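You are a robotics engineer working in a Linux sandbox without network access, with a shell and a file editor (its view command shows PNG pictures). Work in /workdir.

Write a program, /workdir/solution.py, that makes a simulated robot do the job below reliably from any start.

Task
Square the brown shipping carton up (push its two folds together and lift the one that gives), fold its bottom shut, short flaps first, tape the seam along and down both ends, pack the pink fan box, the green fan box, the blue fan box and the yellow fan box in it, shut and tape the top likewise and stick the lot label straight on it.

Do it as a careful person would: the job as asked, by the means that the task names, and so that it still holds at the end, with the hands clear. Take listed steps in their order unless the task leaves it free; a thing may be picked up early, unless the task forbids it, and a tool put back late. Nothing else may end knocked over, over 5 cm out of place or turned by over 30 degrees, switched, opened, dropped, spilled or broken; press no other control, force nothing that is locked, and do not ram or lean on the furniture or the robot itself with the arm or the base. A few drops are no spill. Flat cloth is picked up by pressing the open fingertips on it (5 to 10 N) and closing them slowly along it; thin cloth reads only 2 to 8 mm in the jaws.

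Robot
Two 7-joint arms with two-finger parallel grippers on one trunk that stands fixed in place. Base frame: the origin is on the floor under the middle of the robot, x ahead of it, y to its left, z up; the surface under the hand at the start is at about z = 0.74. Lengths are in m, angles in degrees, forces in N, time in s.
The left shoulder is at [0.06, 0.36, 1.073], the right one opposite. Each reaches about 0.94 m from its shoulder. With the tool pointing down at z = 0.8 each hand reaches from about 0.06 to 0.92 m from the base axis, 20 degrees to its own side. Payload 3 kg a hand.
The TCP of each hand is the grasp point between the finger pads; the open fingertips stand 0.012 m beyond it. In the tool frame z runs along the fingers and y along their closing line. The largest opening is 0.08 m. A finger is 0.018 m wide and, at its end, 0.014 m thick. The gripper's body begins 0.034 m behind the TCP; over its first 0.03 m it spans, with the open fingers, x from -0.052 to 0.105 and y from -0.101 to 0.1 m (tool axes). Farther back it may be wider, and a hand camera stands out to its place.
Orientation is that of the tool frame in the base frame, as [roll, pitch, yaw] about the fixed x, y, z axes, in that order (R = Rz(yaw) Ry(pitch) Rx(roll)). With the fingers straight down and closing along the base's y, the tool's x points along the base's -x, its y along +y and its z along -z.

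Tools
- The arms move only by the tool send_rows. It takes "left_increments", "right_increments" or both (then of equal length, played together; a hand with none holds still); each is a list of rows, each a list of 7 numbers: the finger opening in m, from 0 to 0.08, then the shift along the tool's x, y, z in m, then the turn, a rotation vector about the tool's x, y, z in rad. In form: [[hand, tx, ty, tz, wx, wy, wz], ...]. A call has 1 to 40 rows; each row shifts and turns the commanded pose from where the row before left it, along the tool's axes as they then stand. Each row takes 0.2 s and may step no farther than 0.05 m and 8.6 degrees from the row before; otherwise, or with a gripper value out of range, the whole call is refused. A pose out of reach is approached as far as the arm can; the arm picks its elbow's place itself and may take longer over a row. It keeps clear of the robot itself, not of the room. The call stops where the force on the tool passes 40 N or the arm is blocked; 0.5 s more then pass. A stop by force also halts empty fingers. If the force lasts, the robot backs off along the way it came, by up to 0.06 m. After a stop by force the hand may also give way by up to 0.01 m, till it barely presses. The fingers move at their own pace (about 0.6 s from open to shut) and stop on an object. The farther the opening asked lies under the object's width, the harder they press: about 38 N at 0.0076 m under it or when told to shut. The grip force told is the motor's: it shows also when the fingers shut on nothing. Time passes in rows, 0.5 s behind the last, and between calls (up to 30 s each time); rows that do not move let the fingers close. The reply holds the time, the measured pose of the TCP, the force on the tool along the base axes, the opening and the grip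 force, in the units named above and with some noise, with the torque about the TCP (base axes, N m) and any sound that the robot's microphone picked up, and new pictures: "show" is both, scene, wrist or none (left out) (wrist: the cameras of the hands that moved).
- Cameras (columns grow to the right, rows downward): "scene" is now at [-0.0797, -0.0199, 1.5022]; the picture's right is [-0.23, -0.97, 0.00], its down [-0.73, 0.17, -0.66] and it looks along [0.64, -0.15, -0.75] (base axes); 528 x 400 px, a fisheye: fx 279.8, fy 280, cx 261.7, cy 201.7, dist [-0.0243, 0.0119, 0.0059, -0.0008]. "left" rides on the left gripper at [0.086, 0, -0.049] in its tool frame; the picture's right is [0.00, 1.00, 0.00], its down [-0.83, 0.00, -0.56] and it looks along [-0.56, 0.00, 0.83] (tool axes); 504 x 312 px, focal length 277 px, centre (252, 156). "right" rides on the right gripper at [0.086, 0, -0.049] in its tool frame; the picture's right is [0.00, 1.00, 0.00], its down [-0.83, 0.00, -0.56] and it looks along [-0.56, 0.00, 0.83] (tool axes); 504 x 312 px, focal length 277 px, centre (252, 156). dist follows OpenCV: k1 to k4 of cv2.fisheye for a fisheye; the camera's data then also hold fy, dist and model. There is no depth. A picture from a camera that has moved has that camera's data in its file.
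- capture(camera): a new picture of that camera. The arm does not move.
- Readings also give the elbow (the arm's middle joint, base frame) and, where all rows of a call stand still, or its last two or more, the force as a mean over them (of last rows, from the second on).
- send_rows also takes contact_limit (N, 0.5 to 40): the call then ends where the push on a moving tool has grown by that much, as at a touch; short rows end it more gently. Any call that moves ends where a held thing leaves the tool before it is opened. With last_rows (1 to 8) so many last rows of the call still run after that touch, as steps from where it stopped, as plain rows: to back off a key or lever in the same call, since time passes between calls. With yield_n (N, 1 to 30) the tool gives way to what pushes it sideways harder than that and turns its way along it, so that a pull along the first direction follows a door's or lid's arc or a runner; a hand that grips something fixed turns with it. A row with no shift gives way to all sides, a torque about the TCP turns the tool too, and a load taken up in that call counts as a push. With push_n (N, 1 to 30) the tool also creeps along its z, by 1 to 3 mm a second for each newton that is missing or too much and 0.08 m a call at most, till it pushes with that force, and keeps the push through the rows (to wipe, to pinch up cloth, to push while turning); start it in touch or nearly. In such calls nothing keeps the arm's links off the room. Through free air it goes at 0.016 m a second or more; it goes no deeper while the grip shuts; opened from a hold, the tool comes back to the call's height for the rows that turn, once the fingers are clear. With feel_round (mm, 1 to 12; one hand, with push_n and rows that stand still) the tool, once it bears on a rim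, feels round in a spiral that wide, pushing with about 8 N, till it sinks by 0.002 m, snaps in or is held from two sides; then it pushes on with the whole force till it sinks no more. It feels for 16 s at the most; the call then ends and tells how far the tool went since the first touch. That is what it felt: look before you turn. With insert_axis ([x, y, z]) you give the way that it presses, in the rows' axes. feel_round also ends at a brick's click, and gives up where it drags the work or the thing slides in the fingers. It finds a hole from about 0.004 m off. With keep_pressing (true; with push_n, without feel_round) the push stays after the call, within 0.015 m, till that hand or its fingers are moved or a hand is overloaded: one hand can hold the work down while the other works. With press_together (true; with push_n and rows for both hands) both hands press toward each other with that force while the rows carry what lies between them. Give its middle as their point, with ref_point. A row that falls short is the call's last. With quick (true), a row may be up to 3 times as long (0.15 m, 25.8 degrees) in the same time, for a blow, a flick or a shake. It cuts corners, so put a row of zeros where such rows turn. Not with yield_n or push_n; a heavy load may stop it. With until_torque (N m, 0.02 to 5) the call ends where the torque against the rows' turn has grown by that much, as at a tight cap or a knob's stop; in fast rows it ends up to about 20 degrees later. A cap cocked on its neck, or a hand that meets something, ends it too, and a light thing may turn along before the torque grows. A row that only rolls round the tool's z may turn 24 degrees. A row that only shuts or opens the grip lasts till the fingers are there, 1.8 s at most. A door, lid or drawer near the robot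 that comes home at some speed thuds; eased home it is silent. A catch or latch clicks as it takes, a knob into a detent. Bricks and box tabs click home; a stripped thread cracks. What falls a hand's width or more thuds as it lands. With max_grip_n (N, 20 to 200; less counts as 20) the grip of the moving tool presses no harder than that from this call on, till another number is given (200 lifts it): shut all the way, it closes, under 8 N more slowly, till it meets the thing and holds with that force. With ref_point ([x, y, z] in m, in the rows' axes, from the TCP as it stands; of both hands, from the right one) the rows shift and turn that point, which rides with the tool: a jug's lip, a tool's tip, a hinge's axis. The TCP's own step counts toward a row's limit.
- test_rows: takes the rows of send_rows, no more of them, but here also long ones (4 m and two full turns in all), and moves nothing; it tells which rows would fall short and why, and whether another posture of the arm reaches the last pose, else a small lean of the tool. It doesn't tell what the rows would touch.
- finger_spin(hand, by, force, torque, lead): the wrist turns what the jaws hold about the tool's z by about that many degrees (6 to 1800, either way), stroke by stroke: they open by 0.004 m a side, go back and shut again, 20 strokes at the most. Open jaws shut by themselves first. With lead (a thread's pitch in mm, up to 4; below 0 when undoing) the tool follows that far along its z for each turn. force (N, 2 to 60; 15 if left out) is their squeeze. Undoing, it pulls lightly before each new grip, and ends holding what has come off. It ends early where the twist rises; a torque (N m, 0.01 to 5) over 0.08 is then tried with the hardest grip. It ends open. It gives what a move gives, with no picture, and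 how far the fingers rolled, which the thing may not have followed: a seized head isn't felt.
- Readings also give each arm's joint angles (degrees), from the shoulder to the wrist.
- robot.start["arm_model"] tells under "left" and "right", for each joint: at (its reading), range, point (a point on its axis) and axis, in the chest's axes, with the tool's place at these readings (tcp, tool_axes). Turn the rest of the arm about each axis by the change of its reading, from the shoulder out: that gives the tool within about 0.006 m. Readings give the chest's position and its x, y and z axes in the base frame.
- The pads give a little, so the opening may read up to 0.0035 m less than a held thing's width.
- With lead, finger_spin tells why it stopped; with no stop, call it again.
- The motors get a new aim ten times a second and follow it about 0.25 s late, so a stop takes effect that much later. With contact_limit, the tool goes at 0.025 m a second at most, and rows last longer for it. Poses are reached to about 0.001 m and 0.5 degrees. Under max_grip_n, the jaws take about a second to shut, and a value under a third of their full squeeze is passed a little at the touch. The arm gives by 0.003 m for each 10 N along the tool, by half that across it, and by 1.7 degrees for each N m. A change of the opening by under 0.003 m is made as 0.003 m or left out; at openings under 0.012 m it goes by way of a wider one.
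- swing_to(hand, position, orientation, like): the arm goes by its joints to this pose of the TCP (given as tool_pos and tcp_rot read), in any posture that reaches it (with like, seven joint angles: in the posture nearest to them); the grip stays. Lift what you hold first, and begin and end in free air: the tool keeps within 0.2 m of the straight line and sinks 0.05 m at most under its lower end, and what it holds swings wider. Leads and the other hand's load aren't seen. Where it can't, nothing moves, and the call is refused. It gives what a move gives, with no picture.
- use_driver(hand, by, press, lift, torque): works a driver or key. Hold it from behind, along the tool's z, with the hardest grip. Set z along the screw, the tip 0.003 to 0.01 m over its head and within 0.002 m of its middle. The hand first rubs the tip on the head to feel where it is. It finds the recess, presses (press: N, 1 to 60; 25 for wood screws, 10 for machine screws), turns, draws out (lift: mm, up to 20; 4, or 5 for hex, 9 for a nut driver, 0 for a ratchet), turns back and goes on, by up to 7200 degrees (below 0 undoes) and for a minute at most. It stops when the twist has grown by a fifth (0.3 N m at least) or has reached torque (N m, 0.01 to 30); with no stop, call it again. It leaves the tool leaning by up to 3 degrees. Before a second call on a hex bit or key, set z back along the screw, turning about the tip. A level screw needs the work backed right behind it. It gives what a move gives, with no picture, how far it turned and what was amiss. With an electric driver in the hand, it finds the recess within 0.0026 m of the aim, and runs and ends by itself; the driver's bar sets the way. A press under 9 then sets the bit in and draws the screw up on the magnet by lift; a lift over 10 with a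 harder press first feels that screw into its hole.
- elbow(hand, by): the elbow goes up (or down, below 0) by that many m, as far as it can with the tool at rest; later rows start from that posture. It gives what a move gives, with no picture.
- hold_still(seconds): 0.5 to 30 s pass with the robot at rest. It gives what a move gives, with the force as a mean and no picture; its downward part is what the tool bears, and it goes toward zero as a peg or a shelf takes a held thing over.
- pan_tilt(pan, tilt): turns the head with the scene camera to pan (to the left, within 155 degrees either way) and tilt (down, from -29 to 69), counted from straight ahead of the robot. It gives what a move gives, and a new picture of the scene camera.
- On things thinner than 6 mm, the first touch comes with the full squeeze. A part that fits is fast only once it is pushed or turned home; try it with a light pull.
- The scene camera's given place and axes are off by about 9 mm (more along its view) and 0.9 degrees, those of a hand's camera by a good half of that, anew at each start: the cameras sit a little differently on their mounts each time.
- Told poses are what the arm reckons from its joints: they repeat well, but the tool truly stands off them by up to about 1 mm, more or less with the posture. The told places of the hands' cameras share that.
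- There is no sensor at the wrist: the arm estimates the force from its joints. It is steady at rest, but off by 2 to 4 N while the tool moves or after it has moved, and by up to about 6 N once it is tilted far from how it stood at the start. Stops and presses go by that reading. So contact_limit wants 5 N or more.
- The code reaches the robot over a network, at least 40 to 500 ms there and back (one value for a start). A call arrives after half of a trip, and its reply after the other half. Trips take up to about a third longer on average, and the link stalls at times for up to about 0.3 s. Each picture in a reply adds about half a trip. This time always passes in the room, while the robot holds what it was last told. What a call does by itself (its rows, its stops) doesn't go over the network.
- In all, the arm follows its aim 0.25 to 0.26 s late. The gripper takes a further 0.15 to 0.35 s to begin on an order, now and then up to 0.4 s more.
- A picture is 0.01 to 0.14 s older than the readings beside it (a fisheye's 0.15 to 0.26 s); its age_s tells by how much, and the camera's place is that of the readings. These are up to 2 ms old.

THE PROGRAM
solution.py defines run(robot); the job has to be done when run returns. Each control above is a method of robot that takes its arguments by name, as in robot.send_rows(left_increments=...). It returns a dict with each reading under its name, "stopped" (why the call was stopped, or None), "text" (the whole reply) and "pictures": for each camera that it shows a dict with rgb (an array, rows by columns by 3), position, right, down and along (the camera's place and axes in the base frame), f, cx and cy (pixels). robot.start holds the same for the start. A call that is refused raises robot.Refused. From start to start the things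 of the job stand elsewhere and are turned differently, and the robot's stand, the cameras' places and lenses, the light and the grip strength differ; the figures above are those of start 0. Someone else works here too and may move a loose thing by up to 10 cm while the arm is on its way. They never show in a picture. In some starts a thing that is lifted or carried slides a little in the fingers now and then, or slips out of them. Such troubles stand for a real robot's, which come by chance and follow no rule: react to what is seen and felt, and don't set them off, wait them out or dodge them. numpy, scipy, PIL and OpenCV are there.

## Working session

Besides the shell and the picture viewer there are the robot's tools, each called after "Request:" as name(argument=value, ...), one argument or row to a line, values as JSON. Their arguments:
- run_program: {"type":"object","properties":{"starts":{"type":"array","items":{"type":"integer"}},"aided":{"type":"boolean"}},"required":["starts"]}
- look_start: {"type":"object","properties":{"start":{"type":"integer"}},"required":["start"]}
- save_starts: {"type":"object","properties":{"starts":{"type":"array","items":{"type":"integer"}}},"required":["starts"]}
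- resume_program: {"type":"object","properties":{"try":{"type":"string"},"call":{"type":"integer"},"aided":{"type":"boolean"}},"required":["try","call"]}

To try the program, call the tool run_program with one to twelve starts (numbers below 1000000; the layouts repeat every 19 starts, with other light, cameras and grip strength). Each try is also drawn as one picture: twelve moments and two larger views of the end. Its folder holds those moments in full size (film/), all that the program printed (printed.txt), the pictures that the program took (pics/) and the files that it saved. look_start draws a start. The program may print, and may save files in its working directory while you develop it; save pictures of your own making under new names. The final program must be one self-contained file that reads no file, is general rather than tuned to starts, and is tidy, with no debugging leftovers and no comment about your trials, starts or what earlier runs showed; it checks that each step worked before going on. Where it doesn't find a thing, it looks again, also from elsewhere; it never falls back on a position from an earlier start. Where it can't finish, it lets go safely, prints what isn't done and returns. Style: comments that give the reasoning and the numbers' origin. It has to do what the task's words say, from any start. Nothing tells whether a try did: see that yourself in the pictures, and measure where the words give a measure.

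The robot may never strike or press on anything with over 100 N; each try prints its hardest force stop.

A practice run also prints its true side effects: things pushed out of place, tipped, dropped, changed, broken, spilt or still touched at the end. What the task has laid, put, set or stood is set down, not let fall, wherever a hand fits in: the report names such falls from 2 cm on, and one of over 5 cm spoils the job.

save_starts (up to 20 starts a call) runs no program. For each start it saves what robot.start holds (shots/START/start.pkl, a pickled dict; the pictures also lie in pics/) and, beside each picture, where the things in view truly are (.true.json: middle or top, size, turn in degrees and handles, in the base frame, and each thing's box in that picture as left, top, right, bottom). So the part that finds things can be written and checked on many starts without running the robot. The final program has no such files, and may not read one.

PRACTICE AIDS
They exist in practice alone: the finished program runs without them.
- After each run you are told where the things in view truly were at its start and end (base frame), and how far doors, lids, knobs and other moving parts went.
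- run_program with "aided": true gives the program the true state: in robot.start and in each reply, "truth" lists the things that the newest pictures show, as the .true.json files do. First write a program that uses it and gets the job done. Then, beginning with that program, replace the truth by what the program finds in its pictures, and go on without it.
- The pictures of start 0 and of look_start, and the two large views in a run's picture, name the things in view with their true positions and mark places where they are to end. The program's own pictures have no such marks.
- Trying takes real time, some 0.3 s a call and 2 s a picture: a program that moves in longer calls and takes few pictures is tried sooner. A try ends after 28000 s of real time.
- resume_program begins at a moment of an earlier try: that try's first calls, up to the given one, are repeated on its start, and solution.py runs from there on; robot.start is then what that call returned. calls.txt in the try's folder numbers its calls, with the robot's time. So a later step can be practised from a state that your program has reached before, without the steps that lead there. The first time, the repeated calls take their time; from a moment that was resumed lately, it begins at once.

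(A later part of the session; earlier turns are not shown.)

```bash
cd /workdir && wc -l src/*.py && cat src/f_plan.py
```

```text
   210 src/a_base.py
   245 src/b_vision.py
   172 src/c_rig.py
   258 src/d_things.py
   316 src/e_poses.py
   426 src/f_plan.py
   950 src/g_job.py
  2577 total


# ---------------------------------------------------------------- planning where to work
# A `block` (spot, low corner, high corner) is something to keep clear of. A trial gives a score: 1 or more is at ease,
# 0 or less is impossible.

ROOM, MARGIN = 0.012, 8  # distance from things and from a joint's limit that count as at ease
STRAY = 0.025  # a carton that is farther than this from the work spot is carried back


def feeder_blocks(label):
    return [(label, (-0.028, -0.062, TABLE), (0.087, 0.062, LABEL_Z)), (label, (*-LABEL_HALF, 0.808), (*LABEL_HALF, LABEL_Z))]


def leaflet_blocks(leaflet):
    return [(leaflet, (0.026 * i, -0.21, TABLE), (0.2, 0.21, TABLE + 0.053 * (i + 1))) for i in range(5)]


def gun_blocks(gun):
    return [(gun, (-0.153, -0.028, TABLE), (0, -0.004, 0.785)), (gun, (-0.02, -0.045, TABLE), (0.092, 0.066, 0.798)),
            (gun, (0.06, -0.064, TABLE), (0.156, 0.02, 0.798))]


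def fallen_gun_block(gun):
    return gun, (-0.153, -0.066, TABLE), (0.156, 0.066, 0.85)


def table_block(table):
    return table, (0, -TABLE_WIDTH, 0.7), (1, 0, TABLE - 0.002)


def box_block(box):
    return box, (*-BOX_HALF[:2], TABLE), (*BOX_HALF[:2], TABLE + 2 * BOX_HALF[2])


def carton_block(spot, stance, top=None):
    if stance is None:
        return spot, (-FLAT_HALF_LENGTH, -FLAT_HALF_WIDTH, TABLE), (FLAT_HALF_LENGTH, FLAT_HALF_WIDTH, TABLE + 0.013)
    half_width = HALF_WALL + FLAP if stance.on_wall else HALF_WIDTH
    top = top or stance.height + (HALF_WIDTH if stance.on_wall else HALF_WALL + FLAP)
    return spot, (-HALF_LENGTH, -half_width, TABLE), (HALF_LENGTH, half_width, top)


def gap(spheres, blocks):
    least = 1.0
    for spot, low, high in blocks:
        local = (spheres[:, :3] - [spot[0], spot[1], 0]) @ rot(Z, spot[2])
        beyond = np.maximum(low - local, local - high)
        least = min(least, (np.linalg.norm(np.maximum(beyond, 0), axis=1) + np.minimum(beyond.max(1), 0) - spheres[:, 3]).min())
    return least


def rims(quads):
    """Points along the edges of quads, as spheres without size."""
    points = quads[:, :, None] + (np.roll(quads, -1, 1) - quads)[:, :, None] * np.arange(8)[:, None] / 8
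    return np.pad(points.reshape(-1, 3), ((0, 0), (0, 1)))


def filled(use):
    """The spheres that a use of space fills, and the ease of reaching it. A use is (hand, pose) or spheres."""
    if isinstance(use, np.ndarray):
        return use, 1
    hand, pose = use
    joints, margin = posture(hand, pose.position, pose.R)
    spheres = hand_spheres(pose.position, pose.R, 0.08 if pose.opening is None else pose.opening)
    # With the hand's back nearer than 0.29 to the shoulder's axis, the elbow folds to its limit on the way down.
    ease = min(margin / MARGIN, (math.dist(pose.carrying(-TOOL_LENGTH * Z)[:2], SHOULDER[hand][:2]) - 0.28) / 0.02)
    return spheres if joints is None else np.concatenate([spheres, arm_spheres(hand, joints)]), ease


def trials(uses, blocks, room=ROOM):
    for use in uses:
        spheres, ease = filled(use)
        yield min(ease, gap(spheres, blocks) / room)


class NoRoom(Trouble):
    """No candidate passes its trials."""


def best_of(candidates, tried, what, least=0.0):
    """The first candidate that is at ease in all its trials, or else the one whose worst trial is best."""
    best, best_score = None, least
    for candidate in candidates:
        score = 1
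        for trial in tried(candidate):
            score = min(score, trial)
            if score <= best_score:
                break
        else:
            best, best_score = candidate, score
            if score == 1:
                break
    if best is None:
        raise NoRoom(f"there is no room for {what}")
    return best


def depth_on(table, point):
    """How far a point lies inside the table's front and side edges."""
    ahead, left, _ = (np.append(point[:2], 0) - axes(table)[0]) @ rot(Z, table[2])
    return min(ahead, -left, TABLE_WIDTH + left)


def turn_uses(turn, start, goal, tilt):
    first, last = turn_grips(turn, start, goal)
    for hand, side in SIDE.items():
        for half in (0.118, 0.145):
            yield hand, at_end(side, last, goal[2], 0, half, tilt)
            yield hand, at_end(side, first, start[2], -90, half)
        yield hand, at_end(side, np.append(last[:2], CLEAR_Z), goal[2], 0, 0.19)
        yield hand, at_end(side, np.append(first[:2], CLEAR_Z), start[2], -90, 0.19)
    for stance, spot in ((turn.before, start), (turn.after, goal)):
        yield rims(made_up(stance, spot).quads())


def work_uses(work):
    """The outermost poses of all that is done at the work spot, but for the label."""
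    strayed = work + STRAY * heading(bearing(work - SHOULDER["left"]))  # packing takes the left arm's whole length
    for side, spot in ((-1, strayed), (-1, work), (1, work)):
        yield "left", inside(spot, 0.783, side * 0.027, roll=side * 13, opening=0.066)
        yield "left", inside(spot, 0.88, side * 0.014, roll=side * 13, opening=0.066)
    yield "left", inside(work, 1.0, 0)
    for turn, following in zip(TURNS[::-1], TURNS[-2::-1]):
        yield from turn_uses(turn, landing(following, work), landing(turn, work), turn.tilt)
    for hand, side in SIDE.items():
        yield hand, at_corner(side, work, 0.024, -0.008, 0.023, -43, 0.02)
        yield hand, at_corner(side, work, 0.024, 0.004, 0.045, -7, 0.064, True)
        yield hand, at_corner(side, work, -0.015, 0.05, 0.023, -25)
        yield hand, on_short_flap(side, work, -0.02, 0.17)
        for stance in LEVELS:
            yield hand, on_long_flap(side, work, stance, 0, off=0.02).moved(Z * 0.1)
            yield hand, on_long_flap(side, work, stance, 84, 0.047)
    yield from showing(work).items()
    for stance in LEVELS:
        for pose in (holding(work, stance, -0.075, 90), holding(work, stance, 0.06, 90), standing_by(work, stance)):
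            yield "left", pose
        for pose in gun_approach(work, stance, NOMINAL_HOLD) + gun_turning(work, NOMINAL_HOLD):
            yield "right", pose
        yield "right", rolling(work, stance, NOMINAL_HOLD, -0.114, ON_SEAM, -55)
        for turn in (0, 180):
            for pose in up_the_end(shifted(work, 0, 0, turn), stance, NOMINAL_HOLD, 30)[1::4]:
                yield "right", pose


def nose_use(work):
    """The gun's nose and roll where the top strips begin."""
    middle, e, _ = axes(work, LEVELS[UPRIGHT][2] - CLIMB[0][0])
    return np.array([(*(middle + side * e * out + Z * up), radius) for side in (1, -1)
                     for out, up, radius in ((0.17, 0.02, 0.04), (0.22, 0.1, 0.056))])


def flat_rims(spot):
    return rims(place(FLAT_CARTON[[5, 17]], spot))


def squaring_uses(spot, work):
    yield flat_rims(spot)
    for (hand, side), key in itertools.product(SIDE.items(), ((RAISED, 0.002), (0, -0.008))):
        yield hand, raising(side, spot, *key)
    yield "right", leaning_over(spot, 135)
    tube = shifted(spot, lower_wall(RAISED))
    yield from turn_uses(TURNS[0], tube, work, TURNS[0].tilt)
    yield rims(made_up(TUBE, shifted(tube, 0.075), skew=-45).quads())


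def spots_near(spot, table, depths, lefts, headings, per_degree):
    """Spots at some depths on the table, the nearest to a wished one first."""
    spots = [np.array([table[0] + depth - (y - table[1]) * math.tan(math.radians(table[2])), y, angle])
             for depth in depths for y in lefts for angle in headings]
    return sorted(spots, key=lambda other: np.linalg.norm((other - spot) * [1, 1, per_degree]))


def plan_work(table, label, blocks):
    """Where the carton is folded, packed and taped.

    Turned a little to the right, both arms reach round it best; but the gun, 0.2 from its middle, should be well over the table.
    """
    def tried(work):
        yield (depth_on(table, work) - 0.089) / 0.02
        yield gap(nose_use(work), feeder_blocks(label)) / ROOM
        yield from trials(work_uses(work), blocks)

    spots = spots_near((0.52, -0.2, 70), table, np.arange(0.11, 0.22, 0.02), np.arange(-0.26, -0.03, 0.02), range(65, 91, 5), 0.005)
    # Left of -0.15, the left upper arm would pass through the upright while its hand holds the flaps.
    spots.sort(key=lambda work: (work[1] > -0.15, max(0, math.ceil((0.1 - depth_on(table, shifted(work, -0.2))) / 0.02))))
    return best_of(spots, tried, "the work")


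def drag_uses(start, goal, offset):
    return [use for share in (0, 1, 0.5) for use in dragging(start, goal, share, TABLE, offset).items()]


def plan_press(start, goal, table, blocks):
    """The offset nearest to the flat carton's middle at which both hands reach it all the way."""
    def tried(offset):
        uses = drag_uses(start, goal, offset)
        for _, pose in uses[:2]:
            yield ([FLAT_HALF_LENGTH, FLAT_HALF_WIDTH] - abs((pose.position - axes(start)[0]) @ rot(Z, start[2]))[:2]).min() / 0.035
        yield min(depth_on(table, pose.position) for _, pose in uses) / 0.03
        yield from trials(uses, blocks)

    offsets = itertools.product(np.arange(-5, 6) * 0.025, np.arange(-4, 5) * 0.025)
    return best_of(sorted(offsets, key=np.linalg.norm), tried, "the hands on the flat carton")


def plan_drag(start, goal, table, blocks):
    """The spots through which the flat carton is dragged: straight, or by way of one where it has room to turn."""
    leeway = min(ROOM, gap(flat_rims(start), blocks) - 0.002)

    def tried(way):
        for a, b in zip(way, way[1:]):
            for share in np.linspace(0.1, 1, 10):
                yield (gap(flat_rims(a + (b - a) * share), blocks) - leeway) / 0.002 + 1
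                yield min(depth_on(table, pose.position) for pose in dragging(a, b, share, TABLE).values()) / 0.03

    turning = [shifted((*start[:2], 0), x, y, start[2]) for x in np.arange(-0.16, 0.1, 0.02) for y in np.arange(-0.1, 0.11, 0.02)]
    turning.sort(key=lambda via: np.linalg.norm((via - start)[:2]) + np.linalg.norm((via - goal)[:2]))
    return best_of([[start, goal]] + [[start, via, goal] for via in turning], tried, "dragging the carton")


def plan_squaring(flat, work, table, blocks):
    """The spot nearest to the flat carton at which it can be squared up and then taken between the hands."""
    def tried(spot):
        yield (depth_on(table, spot) - 0.08) / 0.02
        yield from trials(squaring_uses(spot, work), blocks)

    spots = spots_near(flat, table, np.arange(0.1, 0.26, 0.02), np.arange(-0.36, 0, 0.02), range(65, 101, 5), 0.002)
    spots.sort(key=lambda spot: spot[2] > 90)  # a drag falls short, so it aims well inside what will do
    return best_of([flat, *spots] if 65 <= flat[2] <= 100 else spots, tried, "squaring the carton")


def carrying_uses(spot, stance, tilt):
    for (hand, side), (lift, half) in itertools.product(SIDE.items(), ((0, 0.145), (0, CLASPED), (0.1, 0.16))):
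        yield hand, at_end(side, axes(spot, carrying_height(stance) + lift)[0], spot[2], 0, half, tilt)


def carrying_trials(start, goal, stance, tilt, blocks):
    if tilt > CARRYING_TILTS[0] and abs((goal - start) @ axes(start)[2]) > 0.005:
        yield 0.2  # without friction the carton follows only along its seam
    for share in (1, 0, 0.5, 0.25, 0.75):
        spot = start + (goal - start) * share
        yield gap(rims(made_up(stance, spot).quads()), blocks) / ROOM if share else 1
        yield from trials(carrying_uses(spot, stance, tilt), blocks)


def plan_tilt(start, goal, stance, blocks):
    return best_of(CARRYING_TILTS, partial(carrying_trials, start, goal, stance, blocks=blocks), "the hands at the carton", least=-math.inf)


def carrying_spots(carton, table):
    """Where the carton might be set aside, the nearest first."""
    spots = spots_near(carton, table, np.arange(0.105, 0.24, 0.02), np.arange(-0.44, 0.2, 0.02), [carton[2], carton[2] - 15], 0)
    spots += [shifted(carton, along) for along in np.arange(-0.31, 0.32, 0.02)]
    return sorted(spots, key=lambda spot: np.linalg.norm((spot - carton) * [1, 1, 0.005]))


def plan_labelling(carton, label, table, blocks, patience):
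    """The flap for the label, the nearest spot at which the shut carton lets the hand come at the feeder, and the tilt to carry
    it with. A carry may fall short, so leaving the carton where it is scores `patience` times as much.
    """
    def tried(candidate):
        return (score * (patience if candidate[1] is carton else 1) for score in scores(*candidate))

    def scores(across, spot, tilt):
        lay, dab = partial(laying, shifted(spot, 0, across)), partial(dabbing, shifted(spot, 0, across))
        yield (depth_on(table, spot) - 0.085) / 0.02
        yield from trials([("left", peeling(label, pulled, 0.04)) for pulled in (-0.035, 0)], [carton_block(spot, UPRIGHT, 0.845)], 0.04)
        yield from trials([("left", lay(-0.011, 0.181)), ("left", lay(-0.011, 0.087)), ("left", lay(0.09, 0.03)), ("left", lay(0.2, 0.15)),
                           ("right", dab(-0.052, 0)), ("right", dab(0.056, 0, 10))], blocks)
        if spot is not carton:
            yield from carrying_trials(carton, spot, UPRIGHT, tilt, blocks)

    candidates = itertools.product(LABEL_ACROSS, [carton, *carrying_spots(carton, table)], CARRYING_TILTS)
    return best_of(candidates, tried, "labelling the carton")


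def grip_trials(box, grip, blocks):
    pose = on_box(box, grip)
    yield from trials([("left", pose), ("left", pose.raised(0.92))], blocks + [box_block(box)], 0.008)
    yield gap(rims(place(FAN_BOX, box) + Z * 0.05), blocks) / 0.002  # it may lie under the label


def plan_grip(box, grips, blocks):
    return best_of(grips, lambda grip: grip_trials(box, grip, blocks), "the fingers at a fan box", least=0.45)


def turned_about(thing, pivot, R):
    return Pose(pivot + R @ (thing.position - pivot), R @ thing.R, 0.0)


def plan_shove(hand, thing, pushes, outcome, gap_to_it, blocks):
    """For a thing that the fingers cannot get round: their pose beside it, and their way that pushes it to a better place.

    A push is a point of the thing, in the base frame, and the thing's frame afterwards; `outcome` has the trials of that.
    """
    def beside(point, shift):
        """The hand comes down 0.008 from the thing, with both fingers abreast or, where it is narrow, one behind the other."""
        for lean, yaw in itertools.product((0, 20, -20, 40, -40), (0, 180, 90, -90)):
            pose = tip_at(point, down(bearing(shift) + yaw, lean), 0.0 if yaw % 180 else 0.024, EDGE * np.sign(lean))
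            while min(gap_to_it(hand_spheres(*pose.moved(Z * up))) for up in (0, 0.04)) < 0.008:
                pose = pose.moved(-0.004 * unit(shift))
            yield pose, shift + 0.01 * unit(shift)

    def tried(candidate):
        pose, shift, score = candidate
        yield score
        yield from trials([(hand, pose.moved(way)) for way in (0, Z * 0.05, shift / 2, shift)], blocks, 0.008)

    scored = [(min(1, *outcome(moved)), point, moved.carrying((point - thing.position) @ thing.R) - point) for point, moved in pushes]
    candidates = ((*shove, score) for score, point, shift in sorted(scored, key=lambda push: -push[0]) if score > 0
                  for shove in beside(point, shift * (1, 1, 0)))
    return hand, *best_of(candidates, tried, "the fingers")[:2]


def passing(quads, thing, moved, blocks):
    """The trials of a pushed thing's way. One that lies against something may stay that near to it."""
    gaps = [gap(rims(between(thing, moved, share).carrying(quads)), blocks) for share in (0, 0.25, 0.5, 0.75, 1)]
    return [(later - min(0.008, gaps[0])) / 0.004 + 2 for later in gaps[1:]]


def plan_box_shove(spot, table, blocks):
    """A box is pushed square to a face, or turned by a push at one end."""
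    box = Pose(axes(spot)[0], rot(Z, spot[2]), 0.0)

    def outcome(moved):
        goal = np.append(moved.position[:2], bearing(moved.R[:, 0]))
        yield from passing(FAN_BOX, box, moved, blocks)
        yield min(depth_on(table, corner) for corner in place(FAN_BOX[4], goal)) / 0.02
        yield max(min(grip_trials(goal, grip, blocks)) for grip in OTHER_GRIPS[:8])

    pushes = [(box.carrying(Z * 0.766), box.moved(heading(spot[2] + angle) * way))
              for way in (0.03, 0.05, 0.07, 0.1, 0.14, 0.18) for angle in (0, 90, 180, 270)]
    pushes += [(box.carrying(X * 0.045 * end + Z * 0.766), turned_about(box, box.carrying(X * -0.035 * end), rot(Z, angle)))
               for angle in (30, -30, 60, -60) for end in (1, -1)]
    return plan_shove("left", box, pushes, outcome, lambda spheres: gap(spheres, [box_block(spot)]), blocks)


def plan_box_place(box, grip, taken, table, blocks):
    """A place for a box that is clear of the spheres `taken` and where it can be picked up for packing."""
    def tried(spot):
        yield min(depth_on(table, corner) for corner in place(FAN_BOX[4], spot)) / 0.02
        yield gap(taken, [box_block(spot)]) / 0.03
        yield gap(rims(place(FAN_BOX, spot)), blocks) / 0.045
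        yield from grip_trials(spot, grip, blocks)
        yield from grip_trials(spot, PACKING_GRIPS[grip[0] // 180], blocks)

    spots = [np.array([x, y, angle + grip[0]]) for x in np.arange(0.36, 0.82, 0.03) for y in np.arange(-0.1, 0.5, 0.03)
             for angle in (0, 90, -90, 180)]
    # Someone may move it on, so it should not lie at the end of the arm's reach.
    spots.sort(key=lambda spot: np.linalg.norm((spot - box)[:2]) + 0.0005 * abs(wrap(spot[2] - box[2]))
               + 2 * max(0, math.dist(spot[:2], SHOULDER["left"][:2]) - 0.7))
    return best_of(spots, tried, "a box")


def righting_uses(way):
    first = way[0].opened(0.05)
    return [("right", pose) for pose in (first, first.moved(-0.08 * first.R[:, 2]), *way[3::3])]


def rightings(gun):
    """The ways to stand a fallen gun on its nose, the most upright grip first."""
    return sorted((righting(gun, pitch) for pitch in range(0, 171, 10)), key=lambda way: way[0].R[2, 2])


def righting_trials(way, table, blocks):
    yield -way[0].R[2, 2] / cosd(45)
    yield from trials(righting_uses(way), [*blocks, table_block(table)], 0.008)


def plan_righting(gun, table, blocks):
    return best_of(rightings(gun), partial(righting_trials, table=table, blocks=blocks), "the fingers at the tape gun", least=0.8)


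def on_edge(gun):
    return abs(gun.R[2, 2]) < 0.5


def gap_to_gun(spheres, gun):
    """For a gun that lies any way up."""
    return gap(np.column_stack([(spheres[:, :3] - gun.position) @ gun.R + Z * GUN_Z, spheres[:, 3]]), gun_blocks((0, 0, 0)))


def plan_making_way(gun, carton, stance, table, blocks):
    """Where to carry the carton to get at a gun that has fallen beside it, and the hands' tilt that clears the gun."""
    uses = [rims(gun.carrying(GUN)) + [0, 0, 0, 0.08]] if on_edge(gun) else righting_uses(plan_righting(gun, table, blocks))

    if min(trials(uses, [carton_block(carton, stance)], 0.025)) >= 1:
        raise NoRoom("the carton is not in the way")

    def tried_tilt(tilt):
        return [min(ease, gap_to_gun(spheres, gun) / 0.01) for spheres, ease in map(filled, carrying_uses(carton, stance, tilt))]

    def tried(spot):
        yield (depth_on(table, spot) - 0.089) / 0.02
        yield from trials(uses, [carton_block(spot, stance)], 0.025)
        yield from carrying_trials(carton, spot, stance, tilt, blocks)

    tilt = best_of(CARRYING_TILTS, tried_tilt, "the hands at the carton", least=0.3)
    spots = [spot for spot in carrying_spots(carton, table) if 0.03 < spot[1] - carton[1] < 0.28 and spot[2] == carton[2]]
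    return best_of(spots, tried, "the carton", least=0.3), tilt


def plan_gun_shove(hand, gun, home, table, blocks):
    """A gun on edge is pushed over at the top of its roll; a lying one is pushed at the roll, or turned at the handle.

    Where no push makes it ready to be picked up, one that brings it nearer to how it lay at first will do.
    """
    roll, ends = gun.carrying(ROLL), np.array([ROLL, (-0.09, -0.016, 0)])

    def astray(gun):
        return np.linalg.norm(gun.carrying(ends) - place(ends + Z * GUN_Z, home), axis=1).sum() + 0.4 * on_edge(gun)

    def outcome(moved):
        yield from passing(GUN, gun, moved, blocks)
        yield (depth_on(table, moved.carrying(ROLL)) - 0.03) / 0.04
        ready = any(min(righting_trials(way, table, blocks)) >= 1 for way in rightings(moved)[:5])
        yield 1 if ready else min(0.9, 1.5 * (astray(gun) - astray(moved)))

    if on_edge(gun):  # towards its side plate, it lands the right way up
        pushes = [(roll + Z * 0.038, turned_about(gun, roll - Z * 0.054 + heading(angle) * 0.027, rot(heading(angle + 90), 90)))
                  for angle in bearing(gun.R[:, 2]) + np.array([180, 0])]
    else:
        pushes = [(roll - Z * 0.01, gun.moved(heading(angle) * way)) for way in (0.07, 0.11, 0.16) for angle in range(0, 360, 20)]
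        pushes += [(gun.carrying(ends[1]) - Z * 0.01, turned_about(gun, roll, rot(Z, angle))) for angle in (25, -25, 50, -50, 75, -75)]
    return plan_shove(hand, gun, pushes, outcome, partial(gap_to_gun, gun=gun), [*blocks, table_block(table)])
```

```bash
cd /workdir && cat src/e_poses.py
```

```text
# ---------------------------------------------------------------- the hands' poses for each piece of work
# In these, `side` is +1 for the left hand or end and -1 for the right one. A finger's edge is 0.009 from its middle.

EDGE = 0.009
CLEAR_Z = 1.1  # hands swing about above the leaflet and the carton's tallest stance, both about 1.01
GUN_CLEAR_Z = 1.3  # the gun hangs 0.27 under its hand
PARK = {"left": Pose(np.array([0.40, 0.40, 1.14]), down(-50)), "right": Pose(np.array([0.36, -0.58, 1.16]), down(40))}


def gaze(target, yaw, distance, lean=0):
    """Turns the hand's camera, which looks 34 degrees off the fingers, on a point."""
    R = down(yaw, lean)
    return Pose(target - distance * leaning(heading(yaw), 34 + lean) - R @ [0.086, 0, -0.049], R, 0.08)


def watching(side, spot, height=0.87):
    """Sees the carton, top and end wall, from beyond one end, and leaves the head its view."""
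    return gaze(np.append(spot[:2], height), spot[2] + 90 + 90 * side, 0.42, 8)


def dragging(start, goal, share, height, offset=(0, 0)):
    """Both hands' shut fingers on a carton that is dragged, about a point off its middle; they are abreast half way.

    The left hand leans for more reach, and the right one turns its thin side to it.
    """
    middle = axes(shifted(start + (goal - start) * share, *offset), height)[0]
    across = 80 + (goal[2] - start[2]) * (share - 0.5)
    left, right = (middle + side * 0.09 * heading(across) for side in (1, -1))
    away = heading(bearing(left - SHOULDER["left"]))
    return {"left": tip_at(left, frame(leaning(away, 15), away), 0.0, -EDGE), "right": tip_at(right, down(across), 0.0)}


def at_fold(side, spot, along, height, lean, flank):
    """A point of the fingers' flank (x, z in the tool's frame) at a fold of the carton; the hand leans to the left."""
    middle, e, f = axes(spot, height)
    R = frame(leaning(-e, lean), side * e)
    return Pose(middle + e * along - f * 0.015 - R @ [flank[0], 0, flank[1]], R, 0.04)


END_WALL, RAISED = 0.17, 72  # up to this angle of the end walls the left fingertips have room at the lower fold


def lower_wall(angle):
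    """How far along the flat carton's e the lower wall's middle lies once the end walls stand at an angle."""
    return 0.0815 - END_WALL * (1 - cosd(min(angle, RAISED)))


def leaning_over(spot, angle, radius=0.1695):
    """The right hand on the tube's upper right edge, with the end walls at an angle; `spot` is the flat carton's.

    The fingers just touch at a radius of 0.1745 round the lower right edge; less presses the tube onto the table.
    """
    along = lower_wall(RAISED) - 0.12 - radius * cosd(angle - 4)
    return at_fold(-1, spot, along, TABLE + BOARD + radius * sind(angle - 4), 30, (0, 0))


def raising(side, spot, angle, squeeze, up=0.0):
    """The right fold goes straight up while the left hand follows the other; beyond RAISED it goes over to the left.

    From 40 degrees on the hands lean: the left one stays clear of its wall, the right one comes to rest on its edge.
    Past 81 degrees the left hand backs off, but still keeps the tube from sliding away.
    """
    lean = min(30, max(0, angle - 40))
    if side > 0:
        along = lower_wall(angle) + 0.1225 + 0.0014 * max(0, angle - 81)
        # Leaning fingertips that rub on the table dig in, so they rise once the wall gives them a hold.
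        height = np.interp(angle, (20, 40), (0.7415, 0.745)) + 2 * EDGE * sind(0.8 * lean)
        pose = at_fold(1, spot, along, height, 0.8 * lean, (-EDGE, 0.012))
    elif angle <= RAISED:
        pose = at_fold(-1, spot, -0.2055, max(0.7535, 0.7475 + END_WALL * sind(angle)), lean, (-EDGE, 0))
    else:
        pose = leaning_over(spot, angle, np.interp(angle, (82, 102), (0.179, 0.1695)))  # pressed sooner, the fold jams
    return pose.moved(Z * up - side * squeeze * heading(spot[2]))


def at_end(side, point, azimuth, roll, half, tilt=6):
    """Fingertips against an end wall, `half` from the middle. Rolling from -90 to 0 turns the near side up.

    The left hand lags by 15 degrees, which lifts the far end of its body over the label feeder.
    """
    e = heading(azimuth)
    up = rot(e, roll - 15 * (side > 0)) @ Z
    tilt *= cosd(roll)
    R = frame(-side * e * cosd(tilt) - up * sind(tilt), up)
    return tip_at(point + side * e * half + up * EDGE, R, 0.02, EDGE)


class Turn(NamedTuple):
    """A quarter turn: the grip (towards the robot, up) from the carton's middle, and how far beyond the work spot it lands."""
    before: Stance
    after: Stance
    grip: tuple
    beyond: float
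    tilt: float  # the hands rise to this as they set the carton down, to keep the wrists off the table's things


TURNS = (Turn(TUBE, BOTTOM_UP, (0.02, 0.061), 0, 6), Turn(BOTTOM_UP, ON_SIDE, (0.02, 0.0235), 0.043, 6),
         Turn(ON_SIDE, UPRIGHT, (0.028, 0.058), 0, 25))
TURN_Z = 1.02  # the carton's far corner swings 0.22 under the grip
CLASPED = 0.1175  # the fingertips' distance from the middle of a carton that they hold
# Steeper hands keep the wrists higher, but from 20 degrees on the fingertips have next to no friction on a wall.
CARRYING_TILTS = (15, 25, 35, 45)


def carrying_height(stance):
    """The walls end 0.05 above the middle. A carton that is lifted may sag in the hands, one that slides does not."""
    return stance.height + (0.037 if stance == UPRIGHT else 0.025)


def landing(turn, work):
    return np.append(work[:2] + axes(work)[2][:2] * turn.beyond, work[2])


def turn_grips(turn, start, goal):
    near, up = turn.grip
    return (axes(start, turn.before.height + up)[0] - axes(start)[2] * near,
            axes(goal, turn.after.height + near + 0.0005)[0] + axes(goal)[2] * up)


# Heights of the short flaps' hinges, of the long flaps' hinges and of the shut flaps' face.
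LEVELS = {BOTTOM_UP: (0.923, 0.927, 0.929), UPRIGHT: (0.841, 0.843, 0.845)}
HINGE_ALONG, HINGE_ACROSS = 0.122, 0.087


def inside(spot, z, along, across=0.027, roll=0, opening=None):
    """Fingers down, closing along the seam. At 0.027 across, camera and body just fit between the long flaps."""
    middle, e, f = axes(spot, z)
    return Pose(middle + e * along + f * across, frame(leaning(e, roll), -f), opening)


def on_short_flap(side, spot, inward, height):
    """The back of the inner finger, 0.054 from the TCP, inside and above a short bottom flap's hinge."""
    return inside(spot, LEVELS[BOTTOM_UP][0] + height + 0.012, side * (HINGE_ALONG - inward + 0.054), opening=0.08)


def at_corner(side, spot, inward, height, across, roll, opening=0.08, far=False):
    """From beyond an end, one finger on the short top flap (the near one, or the far one's pad), one by the far flap."""
    middle, e, f = axes(spot, LEVELS[UPRIGHT][0] + height)
    up = rot(e, roll) @ Z
    R = frame(-side * e * cosd(20) - up * sind(20), up)
    finger = (opening / 2 if far else -opening / 2 - 0.014) * np.sign(R[:, 1] @ f)
    return tip_at(middle + side * e * (HINGE_ALONG - inward) + f * across, R, opening, -EDGE, finger)


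def on_long_flap(side, spot, stance, angle, radius=0.062, off=0.0):
    """Fingertips on a long flap that stands at an angle: the left hand has the near one, the right hand the far one.

    Each hand keeps to its own side, for the arms to pass, and they lean apart as their fingertips come together.
    """
    middle, e, f = axes(spot, LEVELS[stance][1])
    inward = side * f
    normal = Z * sind(angle) - inward * cosd(angle)
    tip = middle + side * e * 0.025 - inward * HINGE_ACROSS + (inward * sind(angle) + Z * cosd(angle)) * radius
    R = rot(normal, 15 * cosd(angle)) @ frame(leaning(inward, min(25, 5 + angle / 3)), -inward)
    return tip_at(tip + normal * (0.002 + off), R, 0.06, -EDGE if angle < 65 else EDGE)


def holding(spot, stance, along, angle, off=0.0):
    """The left hand astride the seam, leaning out of the gun's way, a finger on each long flap as these stand at an angle.

    Fingers that had to slide on the flaps would jam them like an arch or drag the carton along. So the hand turns and
    shuts to keep each finger on one point of its flap, 0.074 from the hinge and 0.023 before or behind the hand's middle.
    """
    across = HINGE_ACROSS - 0.074 * sind(angle)
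    middle, e, _ = axes(spot, LEVELS[stance][2] + 0.074 * cosd(angle) + off)
    away = -heading(spot[2] + bearing((across, 0.023)))
    return tip_at(middle + e * along, frame(leaning(away, 40), away), min(0.08, 2 * math.hypot(across, 0.023)), -EDGE)


def standing_by(spot, stance):
    """Where the left hand waits while the gun passes. It leans in line with its arm, for an unmistakable posture."""
    middle, e, f = axes(spot, LEVELS[stance][2] + 0.06)
    point = middle + e * 0.02 - f * 0.18
    away = heading(bearing(point - SHOULDER["left"]))
    return tip_at(point, frame(leaning(away, 28), away), 0.08, -EDGE)


# The jaws hold the gun's handle; a `hold` is the gun's pitch in them and the TCP's x and z in the gun's frame.
NOMINAL_HOLD = (85, -0.1255, 0)  # the handle's tail then just swings past the palm
NOSE, ROLLER, ROLLER_RADIUS = np.array([0.1535, -0.017, -0.029]), np.array([0.1415, -0.0505, 0]), 0.012
# The tape sticks under 4 N, but the handle pries the jaws open at 0.032 N m per N of grip. Going up an end, the gun's
# weight helps, the more the farther it leans over the carton; going down, it would hinder. So each end gets a strip that
# starts low on it. CLIMB has the roller's depths, the leans at which the gun's side plate clears the edge, and shares of
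# the angle by which the hand turns against the gun. That keeps growing, as pried jaws press only while they open.
CLIMB = (0.051, 11.5, 0.3), (0.051, 11.5, 0.6), (0.042, 14.3, 0.85), (0.035, 16.8, 0.92), (0.025, 20, 0.97), (0.008, 21, 1)
STEEP = -70  # the gun's pitch at the corner
ON_SEAM = ROLLER_RADIUS - 0.004  # the flaps give by about this much


def gun_holding(hold):
    return Pose(np.array([hold[1], -0.017, hold[2]]), rot(Y, -hold[0]) @ down(0), 0.0)


def pivoting(spot, hold, pitch):
    """The hand on the handle while the gun, nose on the table, is pitched up and turns in the loose jaws.

    Part of the turn comes from leaning the hand, which saves reach; but the more the gun then leans, the more it droops.
    It stands no steeper than 71 degrees, or it would jam instead of swinging down.
    """
    def hand(pitch, share):
        lean, lever = max(0, pitch - 15) * share, gun_holding(hold).position - NOSE
        return Pose(place(rot(Y, pitch - lean) @ lever + NOSE + Z * GUN_Z, spot), down(spot[2], lean), 0.0)

    shares = max(0.2, (hold[0] - 71) / (hold[0] - 15)) + np.arange(0, 0.35, 0.05)
    return hand(pitch, next((s for s in shares if posture("right", *hand(hold[0], s).moved(Z * 0.06)[:2])[1] >= 4), shares[-1]))


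def rolling(spot, stance, hold, along, height, pitch, push=0):
    """The gun's roller at a place by the seam, pressing down with `push`. At a pitch of 0 its nose points along e."""
    middle, e, f = axes(spot, LEVELS[stance][2] + height)
    gun, hand = rot(f, pitch) @ np.column_stack([e, Z, f]), gun_holding(hold)
    lever = gun @ (ROLLER - hand.position)
    # Measured give in m per N: the arm's and the card's, and the wrist's across the long lever of the gun.
    soft = np.cross(f, unit(lever))
    return Pose(middle + e * along - lever - push * (0.0007 * Z + 0.0029 * soft * soft[2]), gun @ hand.R, 0.0)


def righting(gun, pitch):
    """The hand's way from a fallen gun's handle, gripped at a pitch, till the gun stands on its nose, leaning to the shoulder."""
    def nose_height(R):
        return -NOSE[2] * abs(R[2, 2]) + ROLLER_RADIUS * math.hypot(*R[2, :2])

    start, way = Pose(gun.carrying(ROLLER), gun.R, 0.0), []
    leaning_back = rot(heading(bearing(SHOULDER["right"] - start.position) + 90), 15)
    upright = start._replace(R=leaning_back @ rot(Z, bearing(gun.R[:, 1]) - 90) @ rot(Y, 90))
    for share in np.linspace(0, 1, 16):
        R, hand = between(start, upright, share).R, gun_holding((pitch + (NOMINAL_HOLD[0] - pitch) * share, *NOMINAL_HOLD[1:]))
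        position = start.position + Z * (nose_height(R) - nose_height(gun.R)) + R @ (hand.position - ROLLER)
        way.append(Pose(np.maximum(position, (0, -1, TABLE + 0.022)), R @ hand.R, 0.0))
    return way


def waiting(work):
    """Where the gun's nose hangs between strips: low over the open table beyond the right end.

    Should it fall, that is well in from the table's edge and still within reach.
    """
    return np.array([min(work[0] + 0.16, 0.69), work[1] - 0.29, 35])


def showing(work):
    """The left camera looks along the waiting gun's plate, which then hides nothing."""
    nose = waiting(work)
    return {"left": gaze(axes(shifted(nose, -0.055), 0.92)[0], nose[2] - 90, 0.38, 29),
            "right": pivoting(shifted(nose, *-NOSE[:2]), NOMINAL_HOLD, NOMINAL_HOLD[0]).moved(Z * 0.05)}


def gun_approach(spot, stance, hold):
    """From the right, over the raised flaps, to beside the left end.

    It passes nearer the robot, to stay in reach, and ends farther from it, to let the left hand in.
    """
    way = (-0.27, 0.06, -75, -0.07), (-0.15, 0.08, -55, 0.06), (0, 0.08, -55, 0), (0.17, 0.075, -60, 0), (0.19, 0.01, -72, -0.07)
    return [rolling(spot, stance, hold, *key).moved(-nearer * axes(spot)[2]) for *key, nearer in way]


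def gun_turning(work, hold):
    """The waiting gun turns to face the right end, the way that the wrist's last joint allows."""
    return [rolling((*waiting(work)[:2] - [0.04, 0], work[2] + turn), UPRIGHT, hold, 0, -0.04, -85) for turn in (90, 180)]


def up_the_end(spot, stance, hold, grip):
    """The roller's way up the end at the spot's head, which gives by 0.003, and over the seam.

    4 N take 3 degrees of the wrist's give, and a grip of 21 N has to be pried by 17 degrees more. At the top the push is
    eased and the roller lifted, since pried jaws would leave it behind the edge.
    """
    gun, most = partial(rolling, spot, stance, hold), np.interp(grip, (21, 25, 36), (22, 16, 9))
    path = []
    for depth, lean, share in (*CLIMB, (*CLIMB[-1][:2], 0)):
        pose = gun(HALF_LENGTH + ROLLER_RADIUS - 0.003, -depth, lean - 90)
        path.append(pose._replace(R=rot(axes(spot)[2], -most * share) @ pose.R))
    return [*path, gun(0.137, 0.012, STEEP), gun(0.128, 0.026, STEEP), gun(0.11, 0.026, STEEP)]


# A `grip` on a fan box: camera at its tail (0) or head (180), TCP beyond its middle, lean, TCP's height.
PACKING_GRIPS = [(flip, 0.018, 0, 0.771) for flip in (0, 180)]
OTHER_GRIPS = [(flip, offset, lean, z) for lean in (0, 12, -12, 24, -24) for z in (0.771, 0.776)
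               for offset in (0.016, -0.016, 0.034, -0.034) for flip in (0, 180)]


def on_box(spot, grip):
    flip, offset, lean, z = grip
    return Pose(np.append(spot[:2], z) + heading(spot[2] + flip) * offset, down(spot[2] + flip, lean), 0.066)


def box_holding(values):
    """The hand in a box's frame: the TCP beyond its middle, the TCP's height, and how far the box has tilted."""
    return on_box((0, 0, 0), (0, values[0], values[2], values[1]))


def with_label(tip, direction, slope, opening):
    """Fingers along a direction and sloping down, one above and one below the label; the camera is on their right."""
    return tip_at(tip, frame(leaning(direction, 90 - slope), np.cross(direction, Z)), opening)


def peeling(label, pulled, opening=0.0):
    """Pinches the label 0.015 in from its loose end and peels it at 50 degrees; `pulled` is below 0 on the way in."""
    middle, u, _ = axes(label, LABEL_Z + 0.006)
    way = u if pulled < 0 else u * (1 - cosd(50)) + Z * sind(50)
    return with_label(middle - u * (LABEL_HALF[0] - 0.015) + way * pulled, u, 36 + min(6, max(0, pulled * 400)), opening)


LABEL_ACROSS = (-0.043, 0.043)  # the middles of the top flaps; the leaflet shows the label on the far one


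def laying(place_for_label, along, height, opening=0.0):
    middle, e, _ = axes(place_for_label, LEVELS[UPRIGHT][2] + height)
    return with_label(middle + e * along, -e, 55, opening)


def dabbing(place_for_label, along, height, lean=25):
    middle, e, _ = axes(place_for_label, LEVELS[UPRIGHT][2] + height)
    return tip_at(middle + e * along, frame(leaning(e, lean), -e), 0.03, EDGE)
```

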